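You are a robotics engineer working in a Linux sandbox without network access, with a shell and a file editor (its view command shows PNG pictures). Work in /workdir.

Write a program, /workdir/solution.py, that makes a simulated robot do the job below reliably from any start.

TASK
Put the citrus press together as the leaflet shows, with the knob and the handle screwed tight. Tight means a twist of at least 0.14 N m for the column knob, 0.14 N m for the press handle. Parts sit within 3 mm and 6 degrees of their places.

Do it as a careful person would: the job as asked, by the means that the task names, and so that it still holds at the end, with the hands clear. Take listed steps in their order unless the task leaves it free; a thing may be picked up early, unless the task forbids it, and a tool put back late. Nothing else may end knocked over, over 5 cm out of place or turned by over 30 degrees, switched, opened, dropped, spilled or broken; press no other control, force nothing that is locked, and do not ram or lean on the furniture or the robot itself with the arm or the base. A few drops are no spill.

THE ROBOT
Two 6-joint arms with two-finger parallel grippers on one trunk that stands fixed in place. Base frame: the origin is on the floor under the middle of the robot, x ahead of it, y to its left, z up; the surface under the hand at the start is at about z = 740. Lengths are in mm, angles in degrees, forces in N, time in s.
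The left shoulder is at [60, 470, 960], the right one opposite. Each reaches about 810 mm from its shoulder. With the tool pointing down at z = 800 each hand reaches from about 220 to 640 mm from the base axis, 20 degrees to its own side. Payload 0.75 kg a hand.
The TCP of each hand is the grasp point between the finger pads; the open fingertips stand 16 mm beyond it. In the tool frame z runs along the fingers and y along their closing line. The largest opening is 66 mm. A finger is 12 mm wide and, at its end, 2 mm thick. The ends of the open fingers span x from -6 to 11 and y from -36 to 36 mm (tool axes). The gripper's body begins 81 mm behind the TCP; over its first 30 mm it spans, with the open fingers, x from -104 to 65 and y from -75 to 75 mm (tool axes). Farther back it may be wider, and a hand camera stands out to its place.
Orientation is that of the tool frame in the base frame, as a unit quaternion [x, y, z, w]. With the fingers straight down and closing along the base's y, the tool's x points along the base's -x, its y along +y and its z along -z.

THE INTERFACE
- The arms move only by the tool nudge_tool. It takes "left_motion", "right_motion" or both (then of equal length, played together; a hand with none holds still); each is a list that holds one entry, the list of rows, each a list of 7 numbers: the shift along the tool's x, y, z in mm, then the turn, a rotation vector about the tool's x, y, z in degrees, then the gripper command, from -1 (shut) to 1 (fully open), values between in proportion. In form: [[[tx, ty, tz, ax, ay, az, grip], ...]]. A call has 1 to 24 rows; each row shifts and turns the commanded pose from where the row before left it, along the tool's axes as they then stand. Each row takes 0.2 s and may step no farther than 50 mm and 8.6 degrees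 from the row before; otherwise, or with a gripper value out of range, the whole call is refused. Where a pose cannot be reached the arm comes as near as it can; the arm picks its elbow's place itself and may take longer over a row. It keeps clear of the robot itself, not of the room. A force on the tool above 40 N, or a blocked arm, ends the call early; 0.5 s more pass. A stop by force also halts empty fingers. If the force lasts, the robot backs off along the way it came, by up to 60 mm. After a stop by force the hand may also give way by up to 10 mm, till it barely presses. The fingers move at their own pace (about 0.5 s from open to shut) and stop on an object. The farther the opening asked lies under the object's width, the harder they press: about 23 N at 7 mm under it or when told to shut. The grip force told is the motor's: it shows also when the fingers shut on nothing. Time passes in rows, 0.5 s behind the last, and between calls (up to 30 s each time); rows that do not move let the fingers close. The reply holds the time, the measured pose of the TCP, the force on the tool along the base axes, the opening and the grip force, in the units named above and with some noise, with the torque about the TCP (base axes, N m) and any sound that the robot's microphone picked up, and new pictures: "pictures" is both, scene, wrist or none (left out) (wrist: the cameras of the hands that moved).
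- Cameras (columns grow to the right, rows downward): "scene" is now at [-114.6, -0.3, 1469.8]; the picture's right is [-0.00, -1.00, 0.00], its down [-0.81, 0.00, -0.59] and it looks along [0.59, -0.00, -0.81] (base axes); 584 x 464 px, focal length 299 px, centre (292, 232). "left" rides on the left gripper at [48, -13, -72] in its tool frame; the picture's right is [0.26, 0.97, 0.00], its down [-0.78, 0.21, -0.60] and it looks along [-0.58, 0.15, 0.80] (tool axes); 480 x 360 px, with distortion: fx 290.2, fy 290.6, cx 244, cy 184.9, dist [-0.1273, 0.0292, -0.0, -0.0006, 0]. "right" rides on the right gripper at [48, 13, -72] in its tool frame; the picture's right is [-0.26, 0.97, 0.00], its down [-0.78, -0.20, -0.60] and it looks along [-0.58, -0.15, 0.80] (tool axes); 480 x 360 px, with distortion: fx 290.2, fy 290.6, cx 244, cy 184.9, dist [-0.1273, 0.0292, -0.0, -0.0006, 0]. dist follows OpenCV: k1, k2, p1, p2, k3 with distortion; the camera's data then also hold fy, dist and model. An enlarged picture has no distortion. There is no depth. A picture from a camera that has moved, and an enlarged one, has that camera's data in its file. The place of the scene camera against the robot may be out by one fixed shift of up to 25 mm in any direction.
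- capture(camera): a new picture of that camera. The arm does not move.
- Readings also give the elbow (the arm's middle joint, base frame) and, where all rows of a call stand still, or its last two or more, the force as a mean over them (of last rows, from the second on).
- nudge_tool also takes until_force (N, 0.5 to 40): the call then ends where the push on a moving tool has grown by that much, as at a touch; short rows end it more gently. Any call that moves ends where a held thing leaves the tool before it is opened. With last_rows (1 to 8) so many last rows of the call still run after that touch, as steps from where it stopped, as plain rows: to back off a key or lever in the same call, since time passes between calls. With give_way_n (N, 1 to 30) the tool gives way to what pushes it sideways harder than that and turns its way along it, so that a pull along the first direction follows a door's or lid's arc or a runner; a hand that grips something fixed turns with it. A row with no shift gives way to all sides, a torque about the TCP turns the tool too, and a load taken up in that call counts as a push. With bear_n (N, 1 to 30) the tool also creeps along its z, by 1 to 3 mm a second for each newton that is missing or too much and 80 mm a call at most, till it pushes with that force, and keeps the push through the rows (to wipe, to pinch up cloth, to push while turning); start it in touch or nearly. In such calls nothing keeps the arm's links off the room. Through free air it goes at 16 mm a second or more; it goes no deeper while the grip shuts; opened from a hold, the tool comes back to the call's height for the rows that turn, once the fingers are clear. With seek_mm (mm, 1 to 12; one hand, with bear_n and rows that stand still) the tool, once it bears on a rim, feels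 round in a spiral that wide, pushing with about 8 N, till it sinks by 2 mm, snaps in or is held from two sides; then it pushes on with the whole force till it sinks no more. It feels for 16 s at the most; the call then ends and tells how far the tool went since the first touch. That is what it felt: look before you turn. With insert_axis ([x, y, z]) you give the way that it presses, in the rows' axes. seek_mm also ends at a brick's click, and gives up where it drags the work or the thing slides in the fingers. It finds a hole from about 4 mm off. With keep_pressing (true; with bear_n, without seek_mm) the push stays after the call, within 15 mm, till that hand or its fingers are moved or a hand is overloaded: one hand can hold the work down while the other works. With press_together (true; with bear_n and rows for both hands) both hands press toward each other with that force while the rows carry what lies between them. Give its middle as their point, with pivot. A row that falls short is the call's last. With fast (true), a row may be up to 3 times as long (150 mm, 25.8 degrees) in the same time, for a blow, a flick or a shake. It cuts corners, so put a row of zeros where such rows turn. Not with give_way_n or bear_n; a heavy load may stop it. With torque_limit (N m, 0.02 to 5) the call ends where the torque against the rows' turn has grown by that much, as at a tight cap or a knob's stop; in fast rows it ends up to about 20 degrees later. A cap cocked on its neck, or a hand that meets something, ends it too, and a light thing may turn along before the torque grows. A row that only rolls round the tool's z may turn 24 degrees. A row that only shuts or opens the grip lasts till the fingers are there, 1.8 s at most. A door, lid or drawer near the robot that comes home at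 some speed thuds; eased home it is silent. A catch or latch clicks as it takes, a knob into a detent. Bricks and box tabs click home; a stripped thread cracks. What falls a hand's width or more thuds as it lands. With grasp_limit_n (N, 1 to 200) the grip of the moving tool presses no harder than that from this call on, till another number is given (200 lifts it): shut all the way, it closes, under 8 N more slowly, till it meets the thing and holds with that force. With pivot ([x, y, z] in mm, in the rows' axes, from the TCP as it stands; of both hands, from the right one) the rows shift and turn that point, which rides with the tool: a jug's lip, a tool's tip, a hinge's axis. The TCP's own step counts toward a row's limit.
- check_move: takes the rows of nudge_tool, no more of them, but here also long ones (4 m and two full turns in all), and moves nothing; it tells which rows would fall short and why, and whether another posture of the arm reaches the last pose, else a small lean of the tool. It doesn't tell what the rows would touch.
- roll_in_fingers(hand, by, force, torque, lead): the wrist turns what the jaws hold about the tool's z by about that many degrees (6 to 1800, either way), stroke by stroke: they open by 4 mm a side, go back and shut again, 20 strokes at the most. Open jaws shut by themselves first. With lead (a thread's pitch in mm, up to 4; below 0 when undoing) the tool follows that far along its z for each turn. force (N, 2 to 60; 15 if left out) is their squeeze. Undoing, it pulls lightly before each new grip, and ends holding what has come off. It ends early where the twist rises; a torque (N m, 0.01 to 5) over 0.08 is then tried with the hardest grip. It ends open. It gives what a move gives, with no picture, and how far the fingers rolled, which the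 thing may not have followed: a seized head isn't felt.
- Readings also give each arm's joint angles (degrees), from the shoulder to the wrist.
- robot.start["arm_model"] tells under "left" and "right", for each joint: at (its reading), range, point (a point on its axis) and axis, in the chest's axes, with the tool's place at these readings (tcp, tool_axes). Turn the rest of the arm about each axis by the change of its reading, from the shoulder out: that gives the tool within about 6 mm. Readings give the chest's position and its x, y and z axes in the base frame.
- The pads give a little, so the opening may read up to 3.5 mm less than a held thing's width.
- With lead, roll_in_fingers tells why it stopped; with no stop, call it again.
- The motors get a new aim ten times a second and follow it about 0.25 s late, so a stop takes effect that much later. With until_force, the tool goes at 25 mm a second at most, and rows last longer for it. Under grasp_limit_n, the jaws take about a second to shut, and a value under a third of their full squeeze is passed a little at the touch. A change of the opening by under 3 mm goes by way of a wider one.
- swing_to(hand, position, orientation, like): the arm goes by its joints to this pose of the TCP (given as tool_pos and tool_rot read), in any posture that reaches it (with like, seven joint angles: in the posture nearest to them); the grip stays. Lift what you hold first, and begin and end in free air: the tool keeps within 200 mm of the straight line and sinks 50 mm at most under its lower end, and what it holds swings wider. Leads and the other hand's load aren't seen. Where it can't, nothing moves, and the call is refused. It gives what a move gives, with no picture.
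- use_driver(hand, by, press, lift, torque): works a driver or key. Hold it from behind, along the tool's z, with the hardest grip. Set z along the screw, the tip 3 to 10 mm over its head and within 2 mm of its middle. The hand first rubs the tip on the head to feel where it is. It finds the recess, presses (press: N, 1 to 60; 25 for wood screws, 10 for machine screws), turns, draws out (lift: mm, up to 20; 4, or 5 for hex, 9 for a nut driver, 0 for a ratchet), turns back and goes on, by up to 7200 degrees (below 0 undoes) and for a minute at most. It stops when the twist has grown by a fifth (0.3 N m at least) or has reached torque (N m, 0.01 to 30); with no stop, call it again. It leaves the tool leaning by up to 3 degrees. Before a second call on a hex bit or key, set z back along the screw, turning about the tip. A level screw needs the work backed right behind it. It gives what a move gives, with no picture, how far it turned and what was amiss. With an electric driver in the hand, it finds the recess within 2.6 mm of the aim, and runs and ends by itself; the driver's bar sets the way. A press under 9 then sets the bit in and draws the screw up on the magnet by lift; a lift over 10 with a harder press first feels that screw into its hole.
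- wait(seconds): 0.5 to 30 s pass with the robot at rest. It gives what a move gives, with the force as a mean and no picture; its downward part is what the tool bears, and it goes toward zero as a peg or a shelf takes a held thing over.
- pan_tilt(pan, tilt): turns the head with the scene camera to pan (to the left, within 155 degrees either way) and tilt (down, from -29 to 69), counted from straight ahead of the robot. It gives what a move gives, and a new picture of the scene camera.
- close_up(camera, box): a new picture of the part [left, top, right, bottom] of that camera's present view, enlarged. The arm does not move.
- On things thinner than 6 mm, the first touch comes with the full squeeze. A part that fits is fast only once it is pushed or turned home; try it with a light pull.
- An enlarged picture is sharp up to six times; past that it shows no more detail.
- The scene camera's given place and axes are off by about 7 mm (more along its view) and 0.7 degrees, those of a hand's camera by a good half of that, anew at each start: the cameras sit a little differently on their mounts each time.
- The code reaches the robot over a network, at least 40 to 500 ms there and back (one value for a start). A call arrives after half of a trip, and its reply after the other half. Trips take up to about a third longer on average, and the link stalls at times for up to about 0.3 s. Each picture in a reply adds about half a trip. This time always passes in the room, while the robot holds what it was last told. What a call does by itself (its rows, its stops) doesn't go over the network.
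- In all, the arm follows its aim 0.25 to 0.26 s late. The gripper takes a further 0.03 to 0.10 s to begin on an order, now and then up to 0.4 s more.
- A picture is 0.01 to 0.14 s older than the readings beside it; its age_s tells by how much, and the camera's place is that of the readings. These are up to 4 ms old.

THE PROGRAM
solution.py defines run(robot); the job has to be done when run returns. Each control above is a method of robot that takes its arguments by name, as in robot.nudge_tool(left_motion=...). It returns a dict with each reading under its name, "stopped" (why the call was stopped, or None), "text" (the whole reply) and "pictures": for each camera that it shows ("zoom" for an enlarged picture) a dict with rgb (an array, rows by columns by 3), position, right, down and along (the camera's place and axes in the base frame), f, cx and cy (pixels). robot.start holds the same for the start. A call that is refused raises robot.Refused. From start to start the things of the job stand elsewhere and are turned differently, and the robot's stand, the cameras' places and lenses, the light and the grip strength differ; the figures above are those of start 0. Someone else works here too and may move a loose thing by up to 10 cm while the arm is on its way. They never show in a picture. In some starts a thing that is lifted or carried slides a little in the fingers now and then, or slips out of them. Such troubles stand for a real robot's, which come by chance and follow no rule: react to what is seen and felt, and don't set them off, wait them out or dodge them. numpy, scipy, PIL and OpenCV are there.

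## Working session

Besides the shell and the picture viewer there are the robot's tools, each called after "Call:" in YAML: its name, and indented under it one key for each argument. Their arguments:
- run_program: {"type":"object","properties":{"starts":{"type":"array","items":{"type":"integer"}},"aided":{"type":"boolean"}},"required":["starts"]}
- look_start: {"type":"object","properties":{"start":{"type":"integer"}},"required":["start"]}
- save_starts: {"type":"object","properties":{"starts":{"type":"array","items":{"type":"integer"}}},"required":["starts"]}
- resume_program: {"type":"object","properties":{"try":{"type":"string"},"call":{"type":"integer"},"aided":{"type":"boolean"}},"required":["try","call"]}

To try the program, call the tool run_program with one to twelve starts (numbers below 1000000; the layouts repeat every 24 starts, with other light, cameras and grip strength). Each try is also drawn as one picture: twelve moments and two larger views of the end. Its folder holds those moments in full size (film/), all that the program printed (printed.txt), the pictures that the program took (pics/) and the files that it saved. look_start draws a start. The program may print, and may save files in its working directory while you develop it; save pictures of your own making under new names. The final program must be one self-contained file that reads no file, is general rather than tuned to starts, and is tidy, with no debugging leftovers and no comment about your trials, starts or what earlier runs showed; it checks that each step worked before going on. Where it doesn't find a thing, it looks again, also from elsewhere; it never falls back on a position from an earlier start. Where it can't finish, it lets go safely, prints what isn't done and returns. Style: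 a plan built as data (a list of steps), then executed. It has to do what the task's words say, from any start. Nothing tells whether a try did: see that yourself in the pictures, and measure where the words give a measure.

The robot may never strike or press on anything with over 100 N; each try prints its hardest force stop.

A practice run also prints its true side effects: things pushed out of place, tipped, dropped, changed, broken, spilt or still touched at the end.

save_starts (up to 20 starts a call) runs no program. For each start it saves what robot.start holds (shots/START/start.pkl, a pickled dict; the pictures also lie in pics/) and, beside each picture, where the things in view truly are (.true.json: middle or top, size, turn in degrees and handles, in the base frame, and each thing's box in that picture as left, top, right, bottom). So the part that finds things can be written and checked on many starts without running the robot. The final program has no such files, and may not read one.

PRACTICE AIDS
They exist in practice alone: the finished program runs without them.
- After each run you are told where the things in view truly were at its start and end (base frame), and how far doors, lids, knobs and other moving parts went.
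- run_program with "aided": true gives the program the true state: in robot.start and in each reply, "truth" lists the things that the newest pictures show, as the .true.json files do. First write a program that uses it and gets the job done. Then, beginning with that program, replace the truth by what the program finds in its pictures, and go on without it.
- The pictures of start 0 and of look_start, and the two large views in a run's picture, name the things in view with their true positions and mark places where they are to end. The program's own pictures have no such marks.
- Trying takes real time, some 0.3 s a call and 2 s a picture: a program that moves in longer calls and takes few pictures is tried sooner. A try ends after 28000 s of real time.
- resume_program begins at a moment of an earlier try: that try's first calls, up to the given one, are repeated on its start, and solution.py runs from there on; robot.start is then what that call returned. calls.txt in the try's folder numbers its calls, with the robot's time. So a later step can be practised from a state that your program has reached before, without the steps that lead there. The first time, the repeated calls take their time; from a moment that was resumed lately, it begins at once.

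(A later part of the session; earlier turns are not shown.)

```bash
cd /workdir; cat src/00_head.py src/35_parts.py src/50_rig.py; cat dev/u1.py
```

```text
"""Put the citrus press together as its leaflet shows.

The program first calibrates cameras and arms against the veins of the table top. It finds
the parts by fitting their shapes to pictures, plans a grip for each, carries it to its place,
guides it home and checks by eye that it sits there. Lengths are in mm, angles in degrees.
"""
import copy
import itertools
from collections import defaultdict
from dataclasses import dataclass, replace
from functools import cached_property

import cv2
import numpy as np
from numpy.lib.stride_tricks import sliding_window_view
from scipy.linalg import block_diag
from scipy.signal import fftconvolve
from scipy.spatial import ConvexHull, cKDTree
from scipy.spatial.transform import Rotation

SIDES = ("left", "right")
TABLE = 740.0
CHANCE = np.random.default_rng(0)       # makes a second try differ from the first


class Trouble(Exception):
    """Something did not go as planned."""


# ---------------------------------------------------------------- geometry

def unit(v):
    return v / np.maximum(np.linalg.norm(v, axis=-1, keepdims=True), 1e-12)


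def shift(x=0.0, y=0.0, z=0.0):
    """Pose (4 x 4) of a pure shift; arrays give a stack of poses."""
    x, y, z = np.broadcast_arrays(x, y, z)
    T = np.tile(np.eye(4), x.shape + (1, 1))
    T[..., :3, 3] = np.stack([x, y, z], -1)
    return T


def about(axis, angle):
    """Pose of a turn about axis "x", "y" or "z"; an array gives a stack of poses."""
    a = np.radians(angle)
    i, j = {"x": (1, 2), "y": (2, 0), "z": (0, 1)}[axis]
    T = np.tile(np.eye(4), np.shape(a) + (1, 1))
    T[..., i, i] = T[..., j, j] = np.cos(a)
    T[..., j, i] = np.sin(a)
    T[..., i, j] = -np.sin(a)
    return T


def from_twist(d):
    """Pose from six numbers: a shift and a rotation vector."""
    T = shift(*d[:3])
    T[:3, :3] = cv2.Rodrigues(np.radians(np.asarray(d[3:], float)))[0]
    return T


def to_twist(T):
    turn = Rotation.from_matrix(T[..., :3, :3]).as_rotvec(degrees=True)
    return np.concatenate([T[..., :3, 3], turn], -1)


def from_axes(axes, position):
    T = shift(*position)
    u, _, v = np.linalg.svd(np.transpose(axes))
    T[:3, :3] = u @ v
    return T


def inverse(T):
    return np.linalg.inv(T)


def move(T, points):
    """The points carried by a pose, or by each of a stack of poses."""
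    points = np.asarray(points, float)
    if points.ndim == 1:
        return T[..., :3, :3] @ points + T[..., :3, 3]
    return points @ np.swapaxes(T[..., :3, :3], -1, -2) + T[..., None, :3, 3]


def heading(T):
    return np.degrees(np.arctan2(T[..., 1, 0], T[..., 0, 0]))


def attitude(T):
    """How far a thing is tilted, and toward which of its sides."""
    x, y, z = T[2, :3]
    return np.degrees([np.arccos(np.clip(z, -1, 1)), np.arctan2(-y, -x)])


def angle_between(a, b):
    return np.degrees(np.arccos(np.clip((unit(a) * unit(b)).sum(-1), -1, 1)))


def wrap(angle, period=360.0):
    return (angle + period / 2) % period - period / 2


# ---------------------------------------------------------------- the press, the things round it and the arms

SPAN = 95.0         # from the column's axis to that of the cup, the ring and the dome
COLUMN_TOP, STUD = 256.0, 12.0


def rod(radius, z, x=0.0):
    return lathe([(0, z[0]), (radius, z[0]), (radius, z[1]), (0, z[1])], x)


def hub(radius, height):
    """A round sleeve and its square hole."""
    return [rod(radius, (0, height)), box((-9.35, 9.35), (-9.35, 9.35), (-0.02, height + 0.02))]


def stud(z, x=0.0):
    return lathe([(0, z), (3.8, z), (3.8, z + STUD - 1.4), (2.6, z + STUD), (0, z + STUD)], x, 16)


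SHAPES = {name: Mesh(solids) for name, solids in {
    "base": [slab([(-36.4, -49.4, 24), (156.4, -74.4, 39), (156.4, 74.4, 39), (-36.4, 49.4, 24)], (0.5, 15)),
             box((-8.8, 8.8), (-8.8, 8.8), (15, COLUMN_TOP)), stud(COLUMN_TOP),
             lathe([(30.5, 14.9), (33.2, 14.9), (32.6, 17.5), (29.55, 17.5), (27.8, 14.9), (30.5, 14.9)], SPAN)],
    "sleeve": hub(18, 90),
    "cup": [lathe([(0, 0), (26, 0), (29, 56), (28.4, 56), (25.4, 0.8), (0, 0.8)])],
    "bracket": [*hub(21, 28), tube(40, 48, (0, 10), SPAN), box((17, 50), (-10.8, 10.8), (0.02, 9.8))],
    "funnel": [lathe([(5, 0), (6, 0), (6, 9.6), (37, 23.8), (38.6, 35.8), (46, 35.8), (46, 52), (45.6, 52),
                      (45.6, 36.2), (38.1, 36.2), (36.5, 24), (5, 10), (5, 0)])],
    "strainer": [lathe([(0, 0), (41.7, 0), (41.7, 1), (24.2, 1), (23.2, 12), (19.3, 23), (12.8, 34), (5.4, 40.8),
                        (0, 43)])],
    "spring": [coil(16.1, 1.6, [(0, 1.7), (1, 3.5), (8.5, 70), (9.5, 73.4)])],
    "head": [*hub(21, 44), box((17, 107.8), (-11, 11), (30.5, 43.6)), stud(43.6, 85),
             lathe([(0, 0), (40, 0), (37.5, 10), (31.7, 19), (22.4, 27), (12, 31.5), (0, 33)], SPAN)],
    "knob": [lathe([(0, 10), (4.6, 10), (4.6, 0), (11.8, 0), (11.8, 13.8), (16.5, 15.8), (16.5, 26.5), (15, 28.7),
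                    (0, 28.7)])],
    "handle": [lathe([(0, 0), (8.8, 0), (9.1, 12), (7.6, 20.5), (12.3, 40.5), (13.4, 85), (13, 90), (11.3, 93.6),
                      (7.5, 96.5), (0, 98)])],
    "drying ring": [tube(40.4, 49, (0, 40))],
    "peg board": [box((-64.5, 64.5), (-35, 35), (0, 11.5)), rod(3.4, (11.5, 20), -35), rod(3.4, (11.5, 20), 35)],
}.items()}
SHAPES["leaflet"] = Mesh([move(about("y", 29), solid) for solid in (
    box((0, 2), (-210, 210), (0, 302)),
    *[box((-0.1, 1), (y, y + 100), (z, z + 132.5)) for y in np.arange(-201, 101, 100.6) for z in (7, 140)])], 7)


def finger(sign):
    """One finger of two struts; y counts from the face of its tip."""
    sections = [((-22, -18), (20, 24), (7, 27), -63), ((-27.3, -18), (21, 28.5), (6.5, 27), -57),
                ((-26, -16), (15, 27), (5.8, 26.5), -50), ((-20.5, -11.5), (9.5, 18.5), (4.5, 24), -38),
                ((-7.6, 2), (2, 12), (1.3, 8), -4.5), ((-1.5, 3.5), (3.5, 8.5), (-0.5, 1.5), 15)]
    struts = [loft(*[(*xs[k], *sorted(sign * np.array(y)), z) for *xs, y, z in sections]) for k in (0, 1)]
    return Mesh([*struts, box((-20, 20), sorted((7 * sign, 27 * sign)), (-79, -60))], 5)


FINGERS = {sign: finger(sign) for sign in (1, -1)}
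PALM = Mesh([box((-19, 19), (-75, 75), (-100, -79)), box((-32, 32), (-60, 60), (-104, -100)),
             box((-40, 13), (-19, 19), (-137, -88)), box((-66, -40), (-13, 13), (-137, -118)),
             loft((-102, -96, -24, 24, -96), (-111, -61, -24, 24, -114), (-115, -63, -24, 24, -122),
                  (-80, -70, -24, 24, -142)),
             box((19, 65), (-26, 26), (-97, -73)),
             lathe([(0, -235), (38, -215), (38, -137), (0, -137)], sides=12)], 12)
FOREARM = Mesh([move(about("y", 90), lathe([(0, -30), (40, -20), (40, 40), (24, 60), (24, 160), (38, 190),
                                            (38, 300), (0, 300)], sides=10))], 18)


def arm_pieces(frames, gap):
    """Meshes and poses of an arm's fingers, palm and forearm."""
    elbow, _, tool = frames
    return [*[(FINGERS[sign], tool @ shift(y=sign * gap / 2)) for sign in (1, -1)], (PALM, tool), (FOREARM, elbow)]


# ---------------------------------------------------------------- the robot

OPEN, SHUT = 66.0, 0.8      # the widest gap of the fingers, and that under which they hold nothing
PARK = np.array([-25.0, -28, 110, 0, 97, -5])       # out of the scene camera's view of the table
BENT = 13.0                                         # a wrist counts as bent from this angle on


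def joint_way(a, b):
    """Postures on the way from one to another; where the wrist goes through straight, nothing else moves."""
    if a[4] * b[4] < 0:
        middle = a + (b - a) * a[4] / (a[4] - b[4])
        before, after = (middle + np.eye(6)[4] * np.sign(end[4]) * BENT for end in (a, b))
        return [*joint_way(a, before), *joint_way(after, b)]
    return list(np.linspace(a, b, int(np.abs(b - a).max() / 3) + 2))


class Arm:
    """One arm, led joint by joint so that the sag and the friction of its soft joints cancel."""

    SAG = np.array([0, 0.16, 0.085, 0.8, 0.36, 2.0])        # degrees for each N m of weight
    PLAY = np.array([0.15, 0.61, 0.34, 0.10, 0.12, 0.12])   # degrees that friction holds back
    PLAY_GAIN = np.array([0, 0.075, 0, 0, 0, 0])            # more of that for each N m

    def __init__(self, rig, side):
        self.rig, self.side, self.told_chain = rig, side, rig.calibration.told_chains[side]
        self.read(rig.robot.start)
        self.aim = self.reading.copy()
        self.opening = OPEN
        self.learnt = np.zeros((2, 6))      # further lag near this posture when a joint turns forward, and back

    def read(self, reply):
        """Take the joint readings, sharpened by the reading of the tool's pose."""
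        told = shift(*reply[f"{self.side}_tool_pos"])
        told[:3, :3] = Rotation.from_quat(reply[f"{self.side}_tool_rot"]).as_matrix()
        q = np.array(reply[f"{self.side}_joint angles"])[JOINTS]
        J = self.told_chain.jacobian(q)
        self.reading = q + np.linalg.solve(J.T @ J + np.eye(6), J.T @ to_twist(inverse(self.told_chain.tool(q)) @ told))
        self.gap, self.torque = reply[f"{self.side}_finger_gap"], reply[f"{self.side}_ft_torque"]

    @property
    def chain(self):
        return self.rig.calibration.chains[self.side]

    @property
    def offsets(self):
        return self.rig.calibration.offsets[self.side]

    @property
    def joints(self):
        return self.reading + self.offsets

    @property
    def pose(self):
        return self.chain.tool(self.joints)

    def lag(self, q, way):
        """By how much the joints stay off their aim; way is 1, -1 or, at rest, 0 for each."""
        elbow, wrist, tool = self.chain.frames(q + np.eye(7, 6) * 0.01)
        energy = 9.81e-3 * (0.81 * elbow[:, 2, 3] + 0.58 * wrist[:, 2, 3] + 0.85 * move(tool, [-19, 0, -91])[:, 2])
        weight = (energy[:6] - energy[6]) / np.radians(0.01)
        learnt = ((1 + way) * self.learnt[0] + (1 - way) * self.learnt[1]) / 2
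        return learnt - self.SAG * weight - way * (self.PLAY + self.PLAY_GAIN * np.abs(weight))

    def aim_for(self, q, way):
        return q - self.offsets - self.lag(q, way)

    def swing(self, q):
        """Go through free air, joint by joint."""
        self.learnt = np.zeros((2, 6))
        aim = self.aim_for(q, np.clip(q - self.joints, -1, 1))
        goal = self.told_chain.tool(aim)
        self.send("swing_to", aim, hand=self.side, position=goal[:3, 3].tolist(), like=np.insert(aim, 2, 0).tolist(),
                  orientation=Rotation.from_matrix(goal[:3, :3]).as_quat().tolist())

    def send(self, control, aim, **arguments):
        reply = self.rig.call(control, **arguments)
        self.aim = aim
        if reply["stopped"] or "out of reach" in reply["text"]:
            self.aim = self.reading
            raise Trouble(f"the {self.side} arm stopped: {reply['stopped'] or 'out of reach'}")

    def play(self, aims, **options):
        """Send one row for each aim, or more where the step is long or lifts the outstretched arm."""
        steps = [self.aim]
        for aim in aims:
            poses = self.told_chain.tool(np.linspace(steps[-1], aim, 9))
            longest = 8 * np.linalg.norm(to_twist(inverse(poses[:-1]) @ poses[1:]).reshape(-1, 2, 3), axis=-1).max(0)
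            heave = (steps[-1][1] - aim[1]) * (aim[1] > 40)
            count = int(max(*longest / [40, 7.5], np.abs(aim - steps[-1]).max() / 10, heave / 1.4)) + 1
            steps += list(np.linspace(steps[-1], aim, count + 1)[1:])
        poses = self.told_chain.tool(steps)
        rows = [[*row, 2 * self.opening / OPEN - 1] for row in to_twist(inverse(poses[:-1]) @ poses[1:]).tolist()]
        for batch in np.array_split(np.arange(len(rows)), (len(rows) + 23) // 24):
            self.send("nudge_tool", steps[batch[-1] + 1], **options,
                      **{f"{self.side}_motion": [[rows[k] for k in batch]]})

    def follow(self, path, learn=True, strained=False):
        """Go along a path of joint angles, one for each row, and come to rest, as a rule without strain."""
        start = self.joints
        ways = [np.zeros(6)]
        for step in np.diff([start, *path], axis=0):
            ways.append(np.clip(ways[-1] + step / 0.06, -1, 1))
        self.play([self.aim_for(start, 0.8 * ways[1]), *map(self.aim_for, path, ways[1:]),
                   *[self.aim_for(path[-1], ways[-1])] * 2, self.aim_for(path[-1], ways[-1 if strained else 0])])
        if learn:
            miss = np.clip(self.joints - path[-1], -0.5, 0.5)
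            self.learnt += 0.25 * miss * [ways[-1] > 0.9, ways[-1] < -0.9]

    def travel(self, path):
        """Go through free air from posture to posture, with a swing where the wrist has to go through straight."""
        for count, (_, run) in enumerate(itertools.groupby(path, lambda q: q[4] > 0)):
            run = list(run)
            if count:
                self.swing(run[0])
            stops = [self.joints, *run[1 - len(run) % 2::2]]
            self.play([self.aim_for(q, np.clip(q - last, -1, 1)) for last, q in itertools.pairwise(stops)])
        self.swing(path[-1])

    def line(self, goal, stride=10.0):
        """Joint angles along the straight way to a tool pose, about stride mm apart."""
        twist = to_twist(inverse(self.pose) @ goal)
        count = int(max(np.linalg.norm(twist[:3]) / stride, np.linalg.norm(twist[3:]) / 5)) + 1
        path = [self.joints]
        for part in np.linspace(0, 1, count + 1)[1:]:
            path.append(self.chain.solve(self.pose @ from_twist(part * twist), path[-1]))
        if not np.isfinite(path).all():
            raise Trouble(f"the {self.side} arm cannot reach")
        return path[1:]

    def reach(self, goal, stride=10.0, within=0.6):
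        """Go straight to a tool pose in free air and settle there."""
        for _ in range(4):
            self.follow(self.line(goal, stride))
            miss = to_twist(inverse(goal) @ self.pose)
            if np.linalg.norm(miss[:3]) < within and np.linalg.norm(miss[3:]) < within:
                break

    def relax(self):
        """Aim at where the arm stands, so that it presses on nothing."""
        self.play([self.aim_for(self.joints, np.zeros(6))])

    def fingers(self, opening, force=200):
        self.opening = float(np.clip(opening, 0, OPEN))
        self.play([self.aim], grasp_limit_n=force)


class Rig:
    """The two arms and the three cameras."""

    def __init__(self, robot):
        self.robot, self.settled = robot, False
        self.calibration = Calibration(robot.start)
        self.arms = {side: Arm(self, side) for side in SIDES}
        self.lenses = {camera: View(picture) for camera, picture in robot.start["pictures"].items()}

    def call(self, control, **arguments):
        try:
            reply = getattr(self.robot, control)(**arguments)
        except self.robot.Refused as refusal:
            raise Trouble(f"{control} was refused: {refusal}") from None
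        if "left_tool_pos" in reply:
            self.settled = control == "wait"
            for arm in self.arms.values():
                arm.read(reply)
        return reply

    def placed(self, view, camera):
        """The view with the arms' state noted and its camera's true pose."""
        view.side = camera if camera in SIDES else None
        view.hands = {side: (arm.reading, arm.gap) for side, arm in self.arms.items()}
        return self.calibration.place(view)

    def look(self, camera, point=None, span=None):
        """A new picture: the whole view, or one about span mm high round a point."""
        if not self.settled:
            self.call("wait", seconds=0.5)
        if point is None:
            picture = self.call("capture", camera=camera)["pictures"][camera]
        else:
            lens = self.placed(self.lenses[camera], camera)
            half = span * lens.focal[1] / np.linalg.norm(point - lens.eye) / lens.size[1] / 2
            half = np.clip(half, 1 / 12, 1 / 2) * lens.size
            middle = np.clip(lens.project(point), half, lens.size - half)
            picture = self.call("close_up", camera=camera, box=[*middle - half, *middle + half])["pictures"]["zoom"]
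        return self.placed(View(picture), camera)

    def aim_head(self, pan):
        self.lenses["scene"] = View(self.call("pan_tilt", pan=pan, tilt=49)["pictures"]["scene"])

    def eye(self, camera):
        return self.placed(self.lenses[camera], camera).eye

    def survey(self):
        return [self.look("scene", np.array([425, y, TABLE]), 480) for y in (410, 50, -310)]


from load import *
def walk(run,name,lo=0,hi=1e9):
    LOG=getlog(run); base=None; last=None
    for i,(n,k,r) in enumerate(LOG):
        T={t['name']:t for t in r.get('truth',[])}
        base=T.get('press base',base)
        if name in T and lo<=i<=hi:
            t=T[name]; a=np.radians(base['yaw']-90); R=np.array([[np.cos(a),np.sin(a)],[-np.sin(a),np.cos(a)]])
            s=f"{t['centre']} tilt {t.get('tilt')} yaw {t['yaw']} rel {R@(np.array(t['centre'][:2])-base['centre'][:2])} base {base['centre']} {base['yaw']}"
            if s!=last: print(i,s)
            last=s
if __name__=='__main__':
    walk('036_start42','strainer cone',660); walk('036_start42','juice funnel',660); walk('036_start45','press handle',770,830)
```

```bash
cd /workdir; cat src/40_fit.py; sed -n 1,200p dev/notes.py 2>/dev/null | head -120; ls dev; ls runs | tail -60
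```

```text
# ---------------------------------------------------------------- fitting shapes to pictures

class Edges:
    """A shape's contour points in one view, and the picture's edges found beside them."""

    def __init__(self, view, camera, mesh, pose, screens, reach, count):
        self.seen = inverse(camera) @ pose
        points, along = mesh.contour(view, self.seen, count)
        pixels = view.pixels(move(self.seen, points))
        shown = view.inside(pixels, 4)
        for screen, where in screens:
            back = inverse(where)
            shown[shown] = ~screen.hides(move(back, camera[:3, 3]), move(back @ pose, points[shown]))
        self.view, self.total = view, len(points)
        self.points, self.pixels = points[shown], pixels[shown]
        self.along = unit(view.pixels(move(self.seen, self.points + 0.1 * along[shown])) - self.pixels)
        self.across = self.along[:, ::-1] * [1, -1]
        self.steps = np.arange(-reach - 1.5, reach + 1.6, 0.5)
        self.strength = np.zeros((len(self.points), len(self.steps)))
        self.found = self.strength + self.steps
        if len(self.points):
            self.search()

    def search(self):
        line = self.pixels[:, None] + self.steps[:, None] * self.across[:, None]
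        slope = [sum(self.view.sample(image, line + d * self.along[:, None]) for d in (-1, 0, 1)) / 3
                 for image in self.view.slopes]
        cross, beside = (np.linalg.norm(np.einsum("knsc,nk->nsc", slope, v), axis=-1)
                         for v in (self.across, self.along))
        before, after = np.roll(cross, 1, 1), np.roll(cross, -1, 1)
        peak = (cross > before) & (cross >= after) & (cross > 2 * beside) & self.view.inside(line)
        peak[:, [0, -1]] = False
        faint = 0.07 * self.view.sample(self.view.light, line).mean(-1) + 0.002
        self.strength = peak * cross ** 2 / (cross ** 2 + faint ** 2)
        self.found += peak * 0.25 * (after - before) / np.maximum(2 * cross - before - after, 1e-9)

    def offsets(self, local):
        """How far the points, given in the camera's axes, have come from where they were sampled."""
        return ((self.view.pixels(local) - self.pixels) * self.across).sum(-1)

    def pull(self, offsets, width):
        """Each point's distance to the edges near it, and the trust that this deserves."""
        gap = self.found - offsets[:, None]
        vote = self.strength ** 2 * np.exp(-0.5 * (gap / width) ** 2)
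        total = vote.sum(1)
        return (vote * gap).sum(1) / (total + 1e-9), total / (total + 0.15)

    def support(self, width=1.0):
        """For each point, how clearly the picture has an edge right there."""
        return (self.strength * np.exp(-0.5 * (self.found / width) ** 2)).max(1)


@dataclass(eq=False)
class Thing:
    """A shape and its pose: in the base frame, or in the tool frame of the arm that holds it."""

    name: str
    pose: np.ndarray
    holder: str = None
    score: float = 0.0      # how well the pictures bore it out when it was found

    @property
    def mesh(self):
        return SHAPES[self.name]

    def frame(self, view):
        return np.eye(4) if self.holder is None else view.frames[self.holder][2]

    def where(self, view):
        return self.frame(view) @ self.pose


def screens(view, things):
    """Meshes and poses of all that may hide something in this view."""
    found = [(thing.mesh, thing.where(view)) for thing in things]
    for side, frames in view.frames.items():
        found += arm_pieces(frames, view.hands[side][1])[:2 if side == view.side else 4]
    return found


def doubt(pose, aside, up, lean, turn):
    """How far a pose may be off, sideways and upward in the room, as a matrix that gives twists."""
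    return np.kron(np.eye(2), pose[:3, :3].T) @ np.diag([aside, aside, up, lean, lean, turn])


def fit(doubts, views, others=(), reaches=(8, 4, 2), count=400):
    """Move things, each as far as its doubt allows, till their contours lie on the pictures' edges.

    Each camera may give a little too, so that what one picture shows side by side is measured
    more finely than the calibration would allow. Returns each thing's edges in each view.
    """
    things = list(doubts)
    cameras = [view.pose for view in views]
    give = [np.diag([1.0] * 3 + [0.15] * 3 if view.side else [1.0] * 3 + [0.03] * 3) for view in views]
    prior = 4 * np.linalg.inv(block_diag(*[d @ d.T for d in [*doubts.values(), *give]]))
    anchors = inverse(np.array([thing.pose for thing in things] + cameras))
    probes = np.array([from_twist(d) for d in 0.01 * np.eye(6)])

    def find_edges(reach):
        return {(i, j): Edges(view, cameras[j], thing.mesh, thing.where(view),
                              screens(view, {*things, *others} - {thing}), reach, count)
                for i, thing in enumerate(things) for j, view in enumerate(views)}

    for reach in reaches:
        found = {key: edges for key, edges in find_edges(reach).items() if len(edges.points)}
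        for width in np.geomspace(0.7 * reach, max(0.6, 0.2 * reach), 5):
            known = prior.copy()
            drive = -prior @ to_twist(anchors @ [*[thing.pose for thing in things], *cameras]).ravel()
            for (i, j), edges in found.items():
                seen = inverse(cameras[j]) @ things[i].where(views[j])
                varied = np.concatenate([[seen], seen @ probes, inverse(probes) @ seen])
                offsets = edges.offsets(move(varied, edges.points))
                gap, trust = edges.pull(offsets[0], width)
                slope = (offsets[1:] - offsets[0]) / 0.01
                weighted = slope * trust / (0.7 + 0.5 * width) ** 2
                index = np.r_[6 * i + np.arange(6), 6 * (len(things) + j) + np.arange(6)]
                known[np.ix_(index, index)] += weighted @ slope.T
                drive[index] += weighted @ gap
            steps = [from_twist(step) for step in np.linalg.solve(known, drive).reshape(-1, 6)]
            for thing, step in zip(things, steps):
                thing.pose = thing.pose @ step
            cameras = [camera @ step for camera, step in zip(cameras, steps[len(things):])]
    found = find_edges(reaches[-1])
    return {thing: [found[i, j] for j in range(len(views))] for i, thing in enumerate(things)}


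all26.sh
allp.sh
atgrip.py
ba0.py
c1.py
c2.py
c3.py
cmpn.py
devtools.py
dry.py
ds.py
e1.py
e2.py
e3.py
e4.py
ed.py
endpos.py
ends.py
ends2.py
exp1.py
exp10.py
exp11.py
exp12.py
exp13.py
exp14.py
exp2.py
exp3.py
exp4.py
exp5.py
exp6.py
exp7.py
exp8.py
exp9.py
expbase.py
f1.py
fing.py
fit0.py
fs.py
full.py
geo.py
geo2.py
geo3.py
h1.py
k1.py
k2.py
k3.py
k4.py
k5.py
k6.py
kin0.py
lag.py
learnt.py
lib.py
lint.py
load.py
mc.py
mc2.py
n.sh
nom.py
obs0.py
plan0.py
plan1.py
plot.py
q.py
r1.py
r2.py
reg0.py
replay.py
res.py
res.sh
res2.py
rows.py
rt.py
shapefit.py
slides.py
slips.py
st.py
stress.py
stress2.py
stress3.py
stress4.py
t1.py
t10.py
t11.py
t12.py
t13.py
t14.py
t15.py
t16.py
t17.py
t18.py
t19.py
t2.py
t20.py
t21.py
t22.py
t23.py
t24.py
t25.py
t26.py
t27.py
t3.py
t30.py
t4.py
t5.py
t6.py
t7.py
t8.py
t9.py
u1.py
u2.py
u3.py
u4.py
u5.py
u6.py
u7.py
u8.py
u9.py
v1.py
v2.py
v3.py
v4.py
vis.py
033_start52
033_start54
033_start58
033_start60
033_start61
033_start63
033_start64
033_start67
033_start68
033_start69
033_start70
034_start29
034_start30
034_start31
034_start33
034_start36
034_start37
034_start39
034_start41
034_start43
034_start44
034_start45
034_start46
035_start100
035_start102
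035_start106
035_start108
035_start109
035_start111
035_start112
035_start115
035_start116
035_start117
035_start118
035_start122
036_start24
036_start25
036_start27
036_start29
036_start31
036_start32
036_start33
036_start35
036_start39
036_start41
036_start42
036_start45
037_start45
038_start24
038_start26
038_start28
038_start30
038_start34
038_start36
038_start37
038_start40
038_start42
038_start43
038_start44
038_start46
```

```bash
cd /workdir; cat dev/devtools.py; grep -n "def likeness" -A14 src/*.py; cat src/55_plan.py
```

```text
# ======== dev tools
import pickle, time, traceback, os
np.set_printoptions(precision=1,suppress=True,linewidth=190)
LOG=[]; SHEETS=[]; START=[]; CALLS=[0]; NOTEFILE=[]; BEFORE={}; T0=time.time()
class Rec:
    def __init__(s,robot):
        s._r=robot; s.start=robot.start; s.Refused=robot.Refused; s._f=open('log.stream','wb'); s._keep('start',{},robot.start)
    def _keep(s,name,k,r):
        pickle.dump((name,k,r),s._f); s._f.flush(); LOG.append((name,k,r if name in('start','pan_tilt') else {a:b for a,b in r.items() if a in('t','truth')}))
    def __getattr__(s,name):
        def f(**k):
            try: r=getattr(s._r,name)(**k)
            except s.Refused as e: note('REFUSED',name,e); raise
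            s._keep(name,k,r); CALLS[0]+=1
            if r.get('stopped') or r.get('sound'): note('!!',name,r.get('stopped'),r.get('sound')); pass
            return r
        return f
_print=print
def print(*a,**k):
    if not str(a[0]).startswith(("With","Also")): _print(*a,**k)
    if LOG: note('PRINT',*a)
def now(): return next(r['t'] for _,_,r in LOG[::-1] if 't' in r)
def note(*a):
    if not LOG: return
    if not NOTEFILE: NOTEFILE.append(open('notes.txt','w'))
    _print(f'{CALLS[0]} {now():.0f}s',*a,file=NOTEFILE[0],flush=True)
def truth():
    t={}
    for _,_,r in LOG:
        for x in r.get('truth',[]): t[x['name']]=x
    return t
NAMES={'press base':'base','juice cup':'cup','spacer sleeve':'sleeve','ring bracket':'bracket','juice funnel':'funnel','strainer cone':'strainer','coil spring':'spring','press head':'head','column knob':'knob','press handle':'handle','drying ring':'drying ring','peg board':'peg board'}
def from_truth(tr):
    out={}
    for k,t in tr.items():
        if k=='leaflet': out[k]=Thing(k,shift(*t['centre'][:2],TABLE)@about('z',t['yaw']+90)@shift(-95))
        if k not in NAMES: continue
        n=NAMES[k]; yaw=t['yaw']-(90 if n in('base','bracket','head','peg board') else 0)+(90 if n=='peg board' else 0)
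        out[n]=Thing(n,shift(*t['centre'])@about('z',yaw)@about('y',t.get('tilt',0))@shift(*-SHAPES[n].middle))
    return out
def draw(edges,size=460,gamma=.7,focus=None,pad=1.3):
    v=edges[0].view; P=np.concatenate([e.pixels for e in edges]) if focus is None else focus
    if len(P)<2: P=np.array([[0,0],v.size])
    c=(P.min(0)+P.max(0))/2; r=max((P.max(0)-P.min(0)).max()/2*pad,40); k=size/2/r; M=np.array([[k,0,size/2-k*c[0]],[0,k,size/2-k*c[1]]])
    im=cv2.warpAffine((255*(v.rgb[...,::-1]/255.)**gamma).astype(np.uint8),M,(size,size),flags=cv2.INTER_CUBIC)
    for e in edges:
        for p,ss in zip(e.pixels,e.support()): cv2.circle(im,tuple(np.round((M[:,:2]@p+M[:,2])*8).astype(int).tolist()),7,(0,255,255) if ss>.4 else (255,0,255),-1,cv2.LINE_AA,3)
    return im
def sheet(ims,cols,name):
    ims=list(ims)+[np.zeros_like(ims[0])]*(-len(ims)%cols); cv2.imwrite(name,np.vstack([np.hstack(ims[i:i+cols]) for i in range(0,len(ims),cols)]))
def note_before(doubts):
    BEFORE.clear(); BEFORE.update({t.name:t.pose for t in doubts})
def note_fit(b,things,views,label,extra):
    if not LOG: return
    E=[[Edges(v,v.pose,t.mesh,t.where(v),screens(v,b.others(t.name)),2,300) for t in things] for v in views]
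    if label=='sight':
        d=[np.r_[move(t.pose,t.mesh.middle)-move(BEFORE[t.name],t.mesh.middle),np.linalg.norm(to_twist(inverse(BEFORE[t.name])@t.pose)[3:])] for t in things]; extra=f'{extra} moved {d[0]} {d[1]}'
    note(label,things[0].name,extra,'like',*['/'.join(f'{100*likeness([e[i]]):.0f}' for e in E) for i in range(len(things))])
    for j,e in enumerate(E):
        im=draw(e,400); cv2.putText(im,f'{CALLS[0]} {label} {things[0].name} {views[j].side}',(4,16),0,.5,(0,255,0),1); cv2.imwrite(f'fit_{CALLS[0]:04d}_{j}.jpg',im)
def note_survey(b,clues):
    note('survey',' '.join(f'{k[:4]}{t.score*100:.0f}'+(f'T{angle_between(t.pose[:3,2],np.array([0,0,1.])):.0f}' if t.pose[2,2]<.99 else '') for k,t in b.things.items() if k not in b.mounted),'missing',[k for k in LOOKS if k not in b.things],f'cpu {time.process_time():.0f} real {time.time()-T0:.0f}')
def note_plan(step,holds,cost):
    note('PLAN',step.part,*[f'{h.side[0].upper()}{angle_between(h.grip.pose[:3,2],np.array([0,0,-1.])):.0f}w{h.grip.width:.0f}' for h in holds[::2]],f'{cost:.1f}',holds[0].postures[min(4,len(holds[0].postures)-1)])
SEEN=[]
def note_trouble(b,step,trouble):
    SEEN.append((step.part,str(trouble))); note('trace',' < '.join(f.name for f in traceback.extract_tb(trouble.__traceback__)[::-1]))
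    if SEEN.count(SEEN[-1])>=4: raise RuntimeError('same trouble 4 times')
def note_state(b,name):
    while os.path.exists(f'state_{name}.pkl'): name+='+'
    rig=b.rig; lens=[r['pictures']['scene'] for m,_,r in LOG if m=='pan_tilt'] or START[1:]
    d={k:v for k,v in b.__dict__.items() if k not in('rig','arms','things','table','grips','exposed','plan')}
    pickle.dump(dict(errors=rig.calibration.errors,start={k:v for k,v in START[0].items() if k!='truth'},n=CALLS[0],things={k:(t.name,t.pose,t.holder,t.score) for k,t in b.things.items()},
        arms={s:(a.aim,a.opening,a.learnt) for s,a in rig.arms.items()},lens=lens[-1],rest=d,table=b.table.sides,grips={s:g.__dict__ for s,g in b.grips.items()}),open(f'state_{name}.pkl','wb'))
    note('STATE',name)
def restore(robot,state):
    d=pickle.load(open(state,'rb')); START.extend([d['start'],d['lens']]); first=robot.start; robot.start=d['start']; CALLS[0]=d['n']
    rig=Rig(robot); rig.calibration.assume(d['errors']); rig.lenses['scene']=View(d['lens'])
    for s,a in rig.arms.items(): a.aim,a.opening,a.learnt=d['arms'][s]
    b=Fitter(rig); b.things={k:Thing(*v) for k,v in d['things'].items()}; b.__dict__.update(d['rest']); b.table=Outline.__new__(Outline); b.table.sides=d['table']; b.grips={s:Grip(**g) for s,g in d['grips'].items()}
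    return b
def resume(robot,state):
    b=restore(robot,state); b.rig.call('wait',seconds=.5); return b
def guarded(f):
    def run(robot):
        rec=Rec(robot)
        try: f(rec)
        except Exception: note(traceback.format_exc()); print(traceback.format_exc()[-200:])
        note(f'END cpu {time.process_time():.0f} real {time.time()-T0:.0f} rss {__import__("resource").getrusage(0).ru_maxrss//1024}')
    return run
src/45_find.py:82:def likeness(edges):
src/45_find.py-83-    """How well pictures bear out a contour, from 0 to 1."""
src/45_find.py-84-    support = np.concatenate([e.support() for e in edges])
src/45_find.py-85-    return support.sum() / (len(support) + 0.15 * sum(e.total - len(e.points) for e in edges) + 5)
src/45_find.py-86-
src/45_find.py-87-
src/45_find.py-88-class Clues:
src/45_find.py-89-    """Where a wide picture of the table shows each paint, and edges of each direction."""
src/45_find.py-90-
src/45_find.py-91-    WAYS = 8
src/45_find.py-92-
src/45_find.py-93-    def __init__(self, view, table):
src/45_find.py-94-        self.view, self.silhouettes = view, {}
src/45_find.py-95-        self.scale = np.linalg.norm(view.eye - view.on_level(view.centre, TABLE)) / view.focal[0]
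src/45_find.py-96-        self.spots = table.spots(3 * self.scale)
# ---------------------------------------------------------------- grips

BACK = 45.0     # how far from a part the open hand starts and ends


@dataclass
class Pinch:
    """A place on a part for the fingers, and the headings from which they may come."""

    place: tuple
    width: float
    headings: tuple = (0,)
    cost: float = 0.0
    spare: float = 10.0     # room on each side when they are open
    depths: tuple = (2, 9)  # how far the TCP stays short of the place; the first is best
    slant: float = 180.0    # up to which tilt of the hand the pads lie well
    bank: float = 0.0       # angle of the closing line against the part's level
    makeshift: bool = False     # good only for moving the part on the table


@dataclass
class Grip:
    """The tool's pose in a part's axes, and how far the fingers open to let go."""

    pose: np.ndarray
    width: float
    opening: float
    cost: float
    makeshift: bool

    def feels_right(self, gap):
        return max(SHUT, self.width - 5) < gap < self.width + 4


ROUND = 24      # a round part is tried in so many turns
ALL_WAYS, BOTH_WAYS = tuple(range(0, 360, 15)), (0, 180)


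@dataclass
class Part:
    """What the program knows about handling a part."""

    name: str
    turns: int              # in how many turns about its axis it is the same
    pinches: list
    rests: tuple = ((0, 0),)    # how it may be put down on the table: tilt, and toward which of its sides
    leans: tuple = ()           # tilts from which it falls into a better rest when let go
    spins: tuple = (0,)     # turns about its axis that a wide picture hardly tells apart
    two_ended: bool = False

    @cached_property
    def alike(self):
        turns = about("z", np.arange(self.turns) * 360 / self.turns)
        over = shift(z=2 * SHAPES[self.name].middle[2]) @ about("x", 180)
        return np.concatenate([turns, over @ turns]) if self.two_ended else turns

    def like(self, pose, near):
        """Of the poses in which it is the same as in the given one, that which is turned least against another."""
        poses = pose @ self.alike
        return poses[np.linalg.norm(to_twist(inverse(near) @ poses)[:, 3:], axis=1).argmin()]

    @cached_property
    def grips(self):
        """All grips at which the hand touches the part with its pads alone."""
        tree, found = cKDTree(SHAPES[self.name].skin), []
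        for pinch in self.pinches:
            opening = min(pinch.width + 2 * pinch.spare, OPEN)
            body = np.concatenate([PALM.skin, *[p[p[:, 2] < -25] for p in finger_points(pinch.width)]])
            tips = np.concatenate(finger_points(pinch.width + 7))
            for way, tilt, roll, depth in itertools.product(pinch.headings, range(0, 181, 6), BOTH_WAYS, pinch.depths):
                pose = (shift(*pinch.place) @ about("x", pinch.bank) @ about("z", way) @ about("y", 180 - tilt)
                        @ about("z", roll) @ shift(-3, 0, -depth))
                if all(np.isinf(tree.query(move(pose, points), distance_upper_bound=room)[0]).all()
                       for points, room in ((tips, 2.2), (body, 3))):
                    cost = pinch.cost + 0.5 * (depth > pinch.depths[0]) + max(0, tilt - pinch.slant) / 40
                    found.append(Grip(pose, pinch.width, opening, cost, pinch.makeshift))
        return found


def finger_points(gap):
    return [FINGERS[sign].skin + [0, sign * gap / 2, 0] for sign in (1, -1)]


def on_ring(angle):
    """A pinch across the bracket's ring."""
    place = move(shift(SPAN) @ about("z", angle), [44, 0, 8])
    return Pinch(place, 8, (angle - 90, angle + 90), 1.5, 14, (10, 13), makeshift=True)


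PARTS = {part.name: part for part in (
    Part("sleeve", 4, [Pinch((0, 0, z), 36, ALL_WAYS[:6], cost) for z, cost in ((50, 0), (72, 0.2))],
         spins=ALL_WAYS[:6], two_ended=True),
    Part("cup", ROUND, [Pinch((0, 0, 44), 56.7, cost=0.3), Pinch((0, 27.7, 47), 2.6, BOTH_WAYS, 0.6, slant=24),
                        Pinch((0, 0, 22), 54.4, cost=0.6)], rests=LOOKS["cup"].rests, leans=((98, 0),)),
    Part("bracket", 1, [Pinch((0, 0, 18), 42, ALL_WAYS, 0.3), Pinch((34, 0, 7), 21.6, BOTH_WAYS),
                        *map(on_ring, range(-120, 121, 30))],
         rests=LOOKS["bracket"].rests, leans=((60, 0), (60, 90), (50, 180), (60, 270))),
    Part("funnel", ROUND, [Pinch((0, 45, 49), 2.6, BOTH_WAYS, depths=(9,), slant=30),
                           Pinch((0, 0, 3), 12, cost=1.5, depths=(6, 10), makeshift=True)],
         rests=((37, 0), (180, 0)), leans=((80, 0),)),
    Part("strainer", ROUND, [Pinch((0, 0, 11), 46.5, spare=5.5),
                             Pinch((0, -37, 0.5), 2.6, BOTH_WAYS, 1.5, depths=(9,), slant=30, bank=90, makeshift=True)],
         leans=((45, 0),)),
    Part("spring", ROUND, [Pinch((0, 0, 42), 35.4), Pinch((0, 0, 58), 35.4, cost=0.2),
                           Pinch((0, 0, 62), 35.4, cost=3.0, spare=5, depths=(2, 12), makeshift=True)],
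         spins=ALL_WAYS[::3], two_ended=True),
    Part("head", 1, [Pinch((0, 0, 28), 42, ALL_WAYS, 1.0), Pinch((46, 0, 37), 22, BOTH_WAYS),
                     Pinch((0, 0, 11), 42, ALL_WAYS, 1.5, 7, (2,), makeshift=True),
                     Pinch((76, 0, 39), 22, BOTH_WAYS, 1.0, depths=(9,), makeshift=True)],
         rests=LOOKS["head"].rests[:3], leans=((35, 90), (35, 270))),
    Part("knob", ROUND, [Pinch((0, 0, 21.5), 32.5), Pinch((0, 0, 17), 32.5, cost=1.0, depths=(9,), makeshift=True),
                         Pinch((0, 0, 5), 23.6, cost=1.5, spare=13, depths=(10,), makeshift=True),
                         Pinch((0, 0, 14.3), 28.7, cost=4.0, spare=7, depths=(6, 10), bank=90, makeshift=True)],
         rests=LOOKS["knob"].rests, leans=((102, 0),)),
    Part("handle", ROUND, [Pinch((0, 0, 55), 26), Pinch((0, 0, 78), 26, cost=0.1),
                           Pinch((0, 0, 7), 17.9, cost=3.0, depths=(10,), makeshift=True)]),
)}


# ---------------------------------------------------------------- planning

def ramp(value, least, enough):
    """A cost that is nil from enough on, rises to 1 at least and is infinite below that."""
    return np.where(value >= least, np.clip((enough - value) / (enough - least), 0, 1) ** 2, np.inf)


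def strain(chain, q):
    """Cost of postures that are near a joint's end, a straight wrist or a straight elbow."""
    margin = np.minimum(q - chain.limits[:, 0], chain.limits[:, 1] - q).min(-1)
    bend = np.abs(q[..., 4])
    return (ramp(margin, 4, 20) + ramp(bend, 10, 32) + ramp(q[..., 2], 28, 70) + ramp(-bend, -112, -90)
            + 0.15 * ramp(-np.abs(q[..., 3]), -180, 0))


def postures_along(chain, poses):
    """Postures for a row of tool poses (first axis), for both turns of the wrist, and the cost of each."""
    q = chain.postures(poses)
    jump = np.abs(np.diff(q, axis=0)).max((0, -1), initial=0)
    return q, strain(chain, q).max(0) + ramp(-jump, -70, -30)


class Space:
    """What one arm must keep clear of: the table, the counters beside it, the robot's stand and the given meshes."""

    def __init__(self, chain, pieces, tried):
        self.chain, self.tried = chain, tried
        self.tree = cKDTree(np.concatenate([move(pose, mesh.skin) for mesh, pose in pieces]))

    def clearance(self, points, most):
        x, y, z = points.T
        stand, counters = np.maximum(x - 180, z - 1020), np.maximum(700 - np.abs(y), z - 900)
        things = self.tree.query(points, distance_upper_bound=most)[0]
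        return min(most, np.min([things, z - TABLE, stand, counters]))

    def room(self, q, gap, load=None, most=25):
        """Least distance of the fingers, and that of the rest of the arm and its load."""
        elbow, wrist, tool = self.chain.frames(q)
        palm = move(tool, PALM.skin)
        local = move(inverse(wrist), palm)
        folded = np.linalg.norm(local[local[:, 0] < -45, 1:], axis=1).min(initial=100) - 25
        body = [palm, move(elbow, FOREARM.skin[FOREARM.skin[:, 0] > 60])]
        if load:
            body.append(move(tool @ load.pose, load.mesh.skin[::3]))
        return (self.clearance(move(tool, np.concatenate(finger_points(gap))), most),
                min(self.clearance(np.concatenate(body), most), folded))

    def staleness(self, q):
        """Cost of postures like those from which the hand has tried before."""
        return sum(np.abs(q - tried).max(-1) < 15 for tried in self.tried)

    def crowding(self, path, gap):
        """Cost of coming near to things in these postures."""
        worst = 0
        for q in path:
            fingers, body = self.room(q, gap)
            worst = max(worst, ramp(fingers, 2.3, 9) + 1.5 * ramp(body, 5, 20))
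            if np.isinf(worst):
                break
        return worst

    def route(self, start, goal, gap, load=None):
        """Postures, close after each other, in which all keeps well clear on the way; None if there are none."""
        at_ends = [min(*self.room(q, gap, load, 30)) for q in (start, goal)]

        def free(a, b, margin):
            way = joint_way(a, b)
            legs = np.abs(np.diff(way, axis=0) * [11, 11, 8, 4, 4, 2.5]).sum(1)
            run = np.concatenate([[0], np.cumsum(legs)])
            for part in sorted(np.linspace(0, 1, int(run[-1] / margin) + 3)[1:], key=lambda p: abs(p - 0.5)):
                q = np.array([np.interp(part * run[-1], run, joint) for joint in np.transpose(way)])
                need = min(margin, *[0.75 * room + margin / 40 * np.abs(q - end).max()
                                     for room, end in zip(at_ends, (start, goal))])
                if min(self.room(q, gap, load, need)) < need:
                    return False
            return True

        def taut(corners):
            """Cut corners where there is ample room, so that a load has not far to fall."""
            path = [q for leg in itertools.pairwise(corners) for q in joint_way(*leg)]
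            for _ in range(90 if load else 20):
                i, j = sorted(CHANCE.choice(len(path), 2, replace=False))
                if j > i + 3 and free(path[i], path[j], 38):
                    path[i:j + 1] = joint_way(path[i], path[j])
            return path

        if free(start, goal, 24):
            return joint_way(start, goal)
        trees = [[start]], [[goal]]     # each holds the ways that lead out from its end
        for attempt, margin in enumerate(np.repeat([24, 17, 12], 200)):
            own, opposite = trees[attempt % 2], trees[1 - attempt % 2]
            way = own[CHANCE.integers(len(own))]
            q = way[-1] + CHANCE.normal([0, -12, 0, 0, 0, 0], [10, 12, 12, 12, 12, 15])
            if q[1] > PARK[1] - 8 and np.isfinite(strain(self.chain, q)) and free(way[-1], q, margin):
                own.append([*way, q])
                back = min(opposite, key=lambda way: np.abs(way[-1] - q).max())
                if free(q, back[-1], margin):
                    return taut((own[-1] + back[::-1])[::1 if own is trees[0] else -1])
        return None


@dataclass
class Stance:
    """A pose of a part, and how far it goes straight up from there before it is free."""

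    pose: np.ndarray
    rise: float = 55.0
    cost: float = 0.0
    fussy: bool = False     # whether it calls for a true grip

    def tools(self, grips, count=2):
        """Tool poses from the open hand's start, over the grip itself, to the part lifted clear."""
        at = self.pose @ grips
        return np.array([*[at @ shift(z=-d) for d in np.linspace(BACK, 0, count, endpoint=False)],
                         *[shift(z=h) @ at for h in np.linspace(0, self.rise, count + 1)]])


@dataclass
class Hold:
    """An arm's hold on a part in a stance."""

    stance: Stance
    side: str
    grip: Grip
    turn: np.ndarray        # which of the part's like turns
    postures: np.ndarray    # from the open hand's start to the part lifted clear


class Holds:
    """The cost of each hold, by stance, arm, grip and like turn. Room is checked only on demand."""

    OUTLINE = np.concatenate([PALM.hull, FINGERS[1].hull + [0, 18, 0], FINGERS[-1].hull - [0, 18, 0]])

    def __init__(self, part, grips, stances, spaces):
        self.part, self.grips, self.stances, self.spaces, self.checked = part, grips, stances, spaces, {}
        self.poses = part.alike @ np.array([grip.pose for grip in grips])[:, None]
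        cost = np.full((len(stances), len(spaces), *self.poses.shape[:2], 2), np.inf, np.float32)
        for s, stance in enumerate(stances):
            height = (stance.pose @ self.poses)[..., 2, :]
            above = (height[..., :3] @ self.OUTLINE.T).min(-1) + height[..., 3] > TABLE + 2
            for a, space in enumerate(spaces.values()):
                q, strains = postures_along(space.chain, stance.tools(self.poses[above]))
                cost[s, a, above] = strains + space.staleness(q[0]) + stance.cost / 2
            cost[s] += np.reshape([grip.cost / 2 + 6 * (grip.makeshift and stance.fussy) for grip in grips], (-1, 1, 1))
        self.cost = cost.reshape(*cost.shape[:3], -1)

    def check(self, key):
        if key not in self.checked:
            s, a, k, m = key
            side, space = list(self.spaces.items())[a]
            path = space.chain.postures(self.stances[s].tools(self.poses[k, m // 2], 4))[:, m % 2]
            grip = self.grips[k]
            self.checked[key] = Hold(self.stances[s], side, grip, self.part.alike[m // 2], path)
            able = np.isfinite(path).all() and np.isfinite(space.crowding(path[4::2], grip.width))
            self.cost[key] += space.crowding([path[4], *path], grip.opening) if able else np.inf
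        return self.checked[key]

    def cheapest(self):
        while np.isfinite(self.cost.min()):
            key = np.unravel_index(self.cost.argmin(), self.cost.shape)
            if key in self.checked:
                return self.checked[key]
            self.check(key)
        return None

    def carries(self, goals=1):
        """The holds, two for each carry, that bring the part from the first stance to a goal, and their cost.

        The goals are the next stances. In the further ones it may be put down, for another grip or the other hand.
        """
        best, found, least = self.cost.min(-1), None, np.inf
        most = 3 if len(best) > 1 + goals else 1
        for tries in range(6000):
            keys = [(*key, self.cost[key].argmin()) for key in cheapest_way(best, goals, most)]
            if not keys or least <= sum(self.cost[key] for key in keys) + 0.003 * tries:
                break
            for key in keys[::-1]:
                self.check(key)
                best[key[:3]] = self.cost[key[:3]].min()
                if np.isinf(self.cost[key]):
                    break
            if sum(self.cost[key] for key in keys) < least:
                found, least = [self.checked[key] for key in keys], sum(self.cost[key] for key in keys)
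        return found, least


def cheapest_way(cost, goals, most):
    """Stance, arm and grip of each hold on the cheapest way, of so many carries at most, from stance 0 to a goal."""
    to_go, onward = [np.full(len(cost), np.inf, cost.dtype)], []
    to_go[0][1:1 + goals] = 0
    for _ in range(most):
        onward.append((cost + to_go[-1][:, None, None]).min(0))
        to_go.append(np.minimum(to_go[0], (cost + onward[-1]).min((1, 2))))
    holds, stance = [], 0
    while not 0 < stance <= goals and np.isfinite(to_go.pop()[stance]):
        arm, grip = np.unravel_index((cost[stance] + onward.pop()).argmin(), cost.shape[1:])
        holds.append((stance, arm, grip))
        stance = (cost[:, arm, grip] + to_go[-1]).argmin()
        holds.append((stance, arm, grip))
    return holds


def free_stances(part, rests, table, others, cost=2.0):
    """Stances on free spots of the table, from its right to its left."""
    mesh = SHAPES[part.name]
    radius = np.linalg.norm((mesh.hull - mesh.middle)[:, :2], axis=1).max()
    spots = table.spots(15, 0.7 * radius + 20)
    taken = cKDTree(np.concatenate([move(thing.pose, thing.mesh.skin)[:, :2] for thing in others]))
    room = taken.query(spots[:, :2])[0] - radius
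    fitness = np.where(room > 15, 2 * np.minimum(room, 50), -np.inf)
    best = {(fitness - np.linalg.norm(spots - [380, y, TABLE], axis=1)).argmax() for y in (-250, -120, 0, 120, 250)}
    return [Stance(shift(*spots[k]) @ about("z", turn) @ mesh.resting(tilt, way), cost=cost + tilt / 90)
            for k in best for tilt, way in rests for turn in range(0, 360 // (1 if tilt % 180 else part.turns), 30)]


def plan_strokes(part, home, spaces):
    """A hold from which a hand can turn a round part far clockwise, and by how many degrees."""
    step, options = 5, []
    grips = [grip for grip in part.grips if grip.cost < 0.3]
    turns = about("z", -np.arange(0, 480, step))
    tools = home @ turns[:, None] @ np.array([grip.pose for grip in grips])
    for side, space in spaces.items():
        q = space.chain.postures(tools)
        costs = np.maximum(strain(space.chain, q[:-1]), ramp(-np.abs(np.diff(q, axis=0)).max(-1), -30, -12))
        for arc in (90, 75, 60, 45, 30):
            cost = sliding_window_view(costs, arc // step + 1, 0).max(-1)[:360 // step] + 45 / arc
            options += [(cost[t, k, w], side, arc, t, k, w, q[t:t + arc // step + 1, k, w])
                        for t, k, w in np.argwhere(np.isfinite(cost))]
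    least, found, crowded = np.inf, None, {}
    for cost, side, arc, t, k, w, path in sorted(options, key=lambda option: option[0]):
        if cost >= least:
            break
        space, opening = spaces[side], grips[k].opening
        way_in = space.chain.postures(tools[t, k] @ shift(z=-np.array([BACK, BACK / 2])))[:, w]
        for n, q in enumerate(path):
            if (side, t + n, k) not in crowded:
                crowded[side, t + n, k] = space.crowding([q], opening)
        cost += max(crowded[side, t + n, k] for n in range(len(path))) + 0.3 * strain(space.chain, way_in).max()
        cost += space.staleness(way_in[0])
        if cost < least and np.abs(way_in - path[0]).max() < 70 and space.crowding(way_in, opening) < 1:
            least, found = cost, (Hold(Stance(home), side, grips[k], turns[t], np.array([*way_in, *path])), arc)
    if found is None:
        raise Trouble(f"no hand has room to turn the {part.name}")
    return found
```

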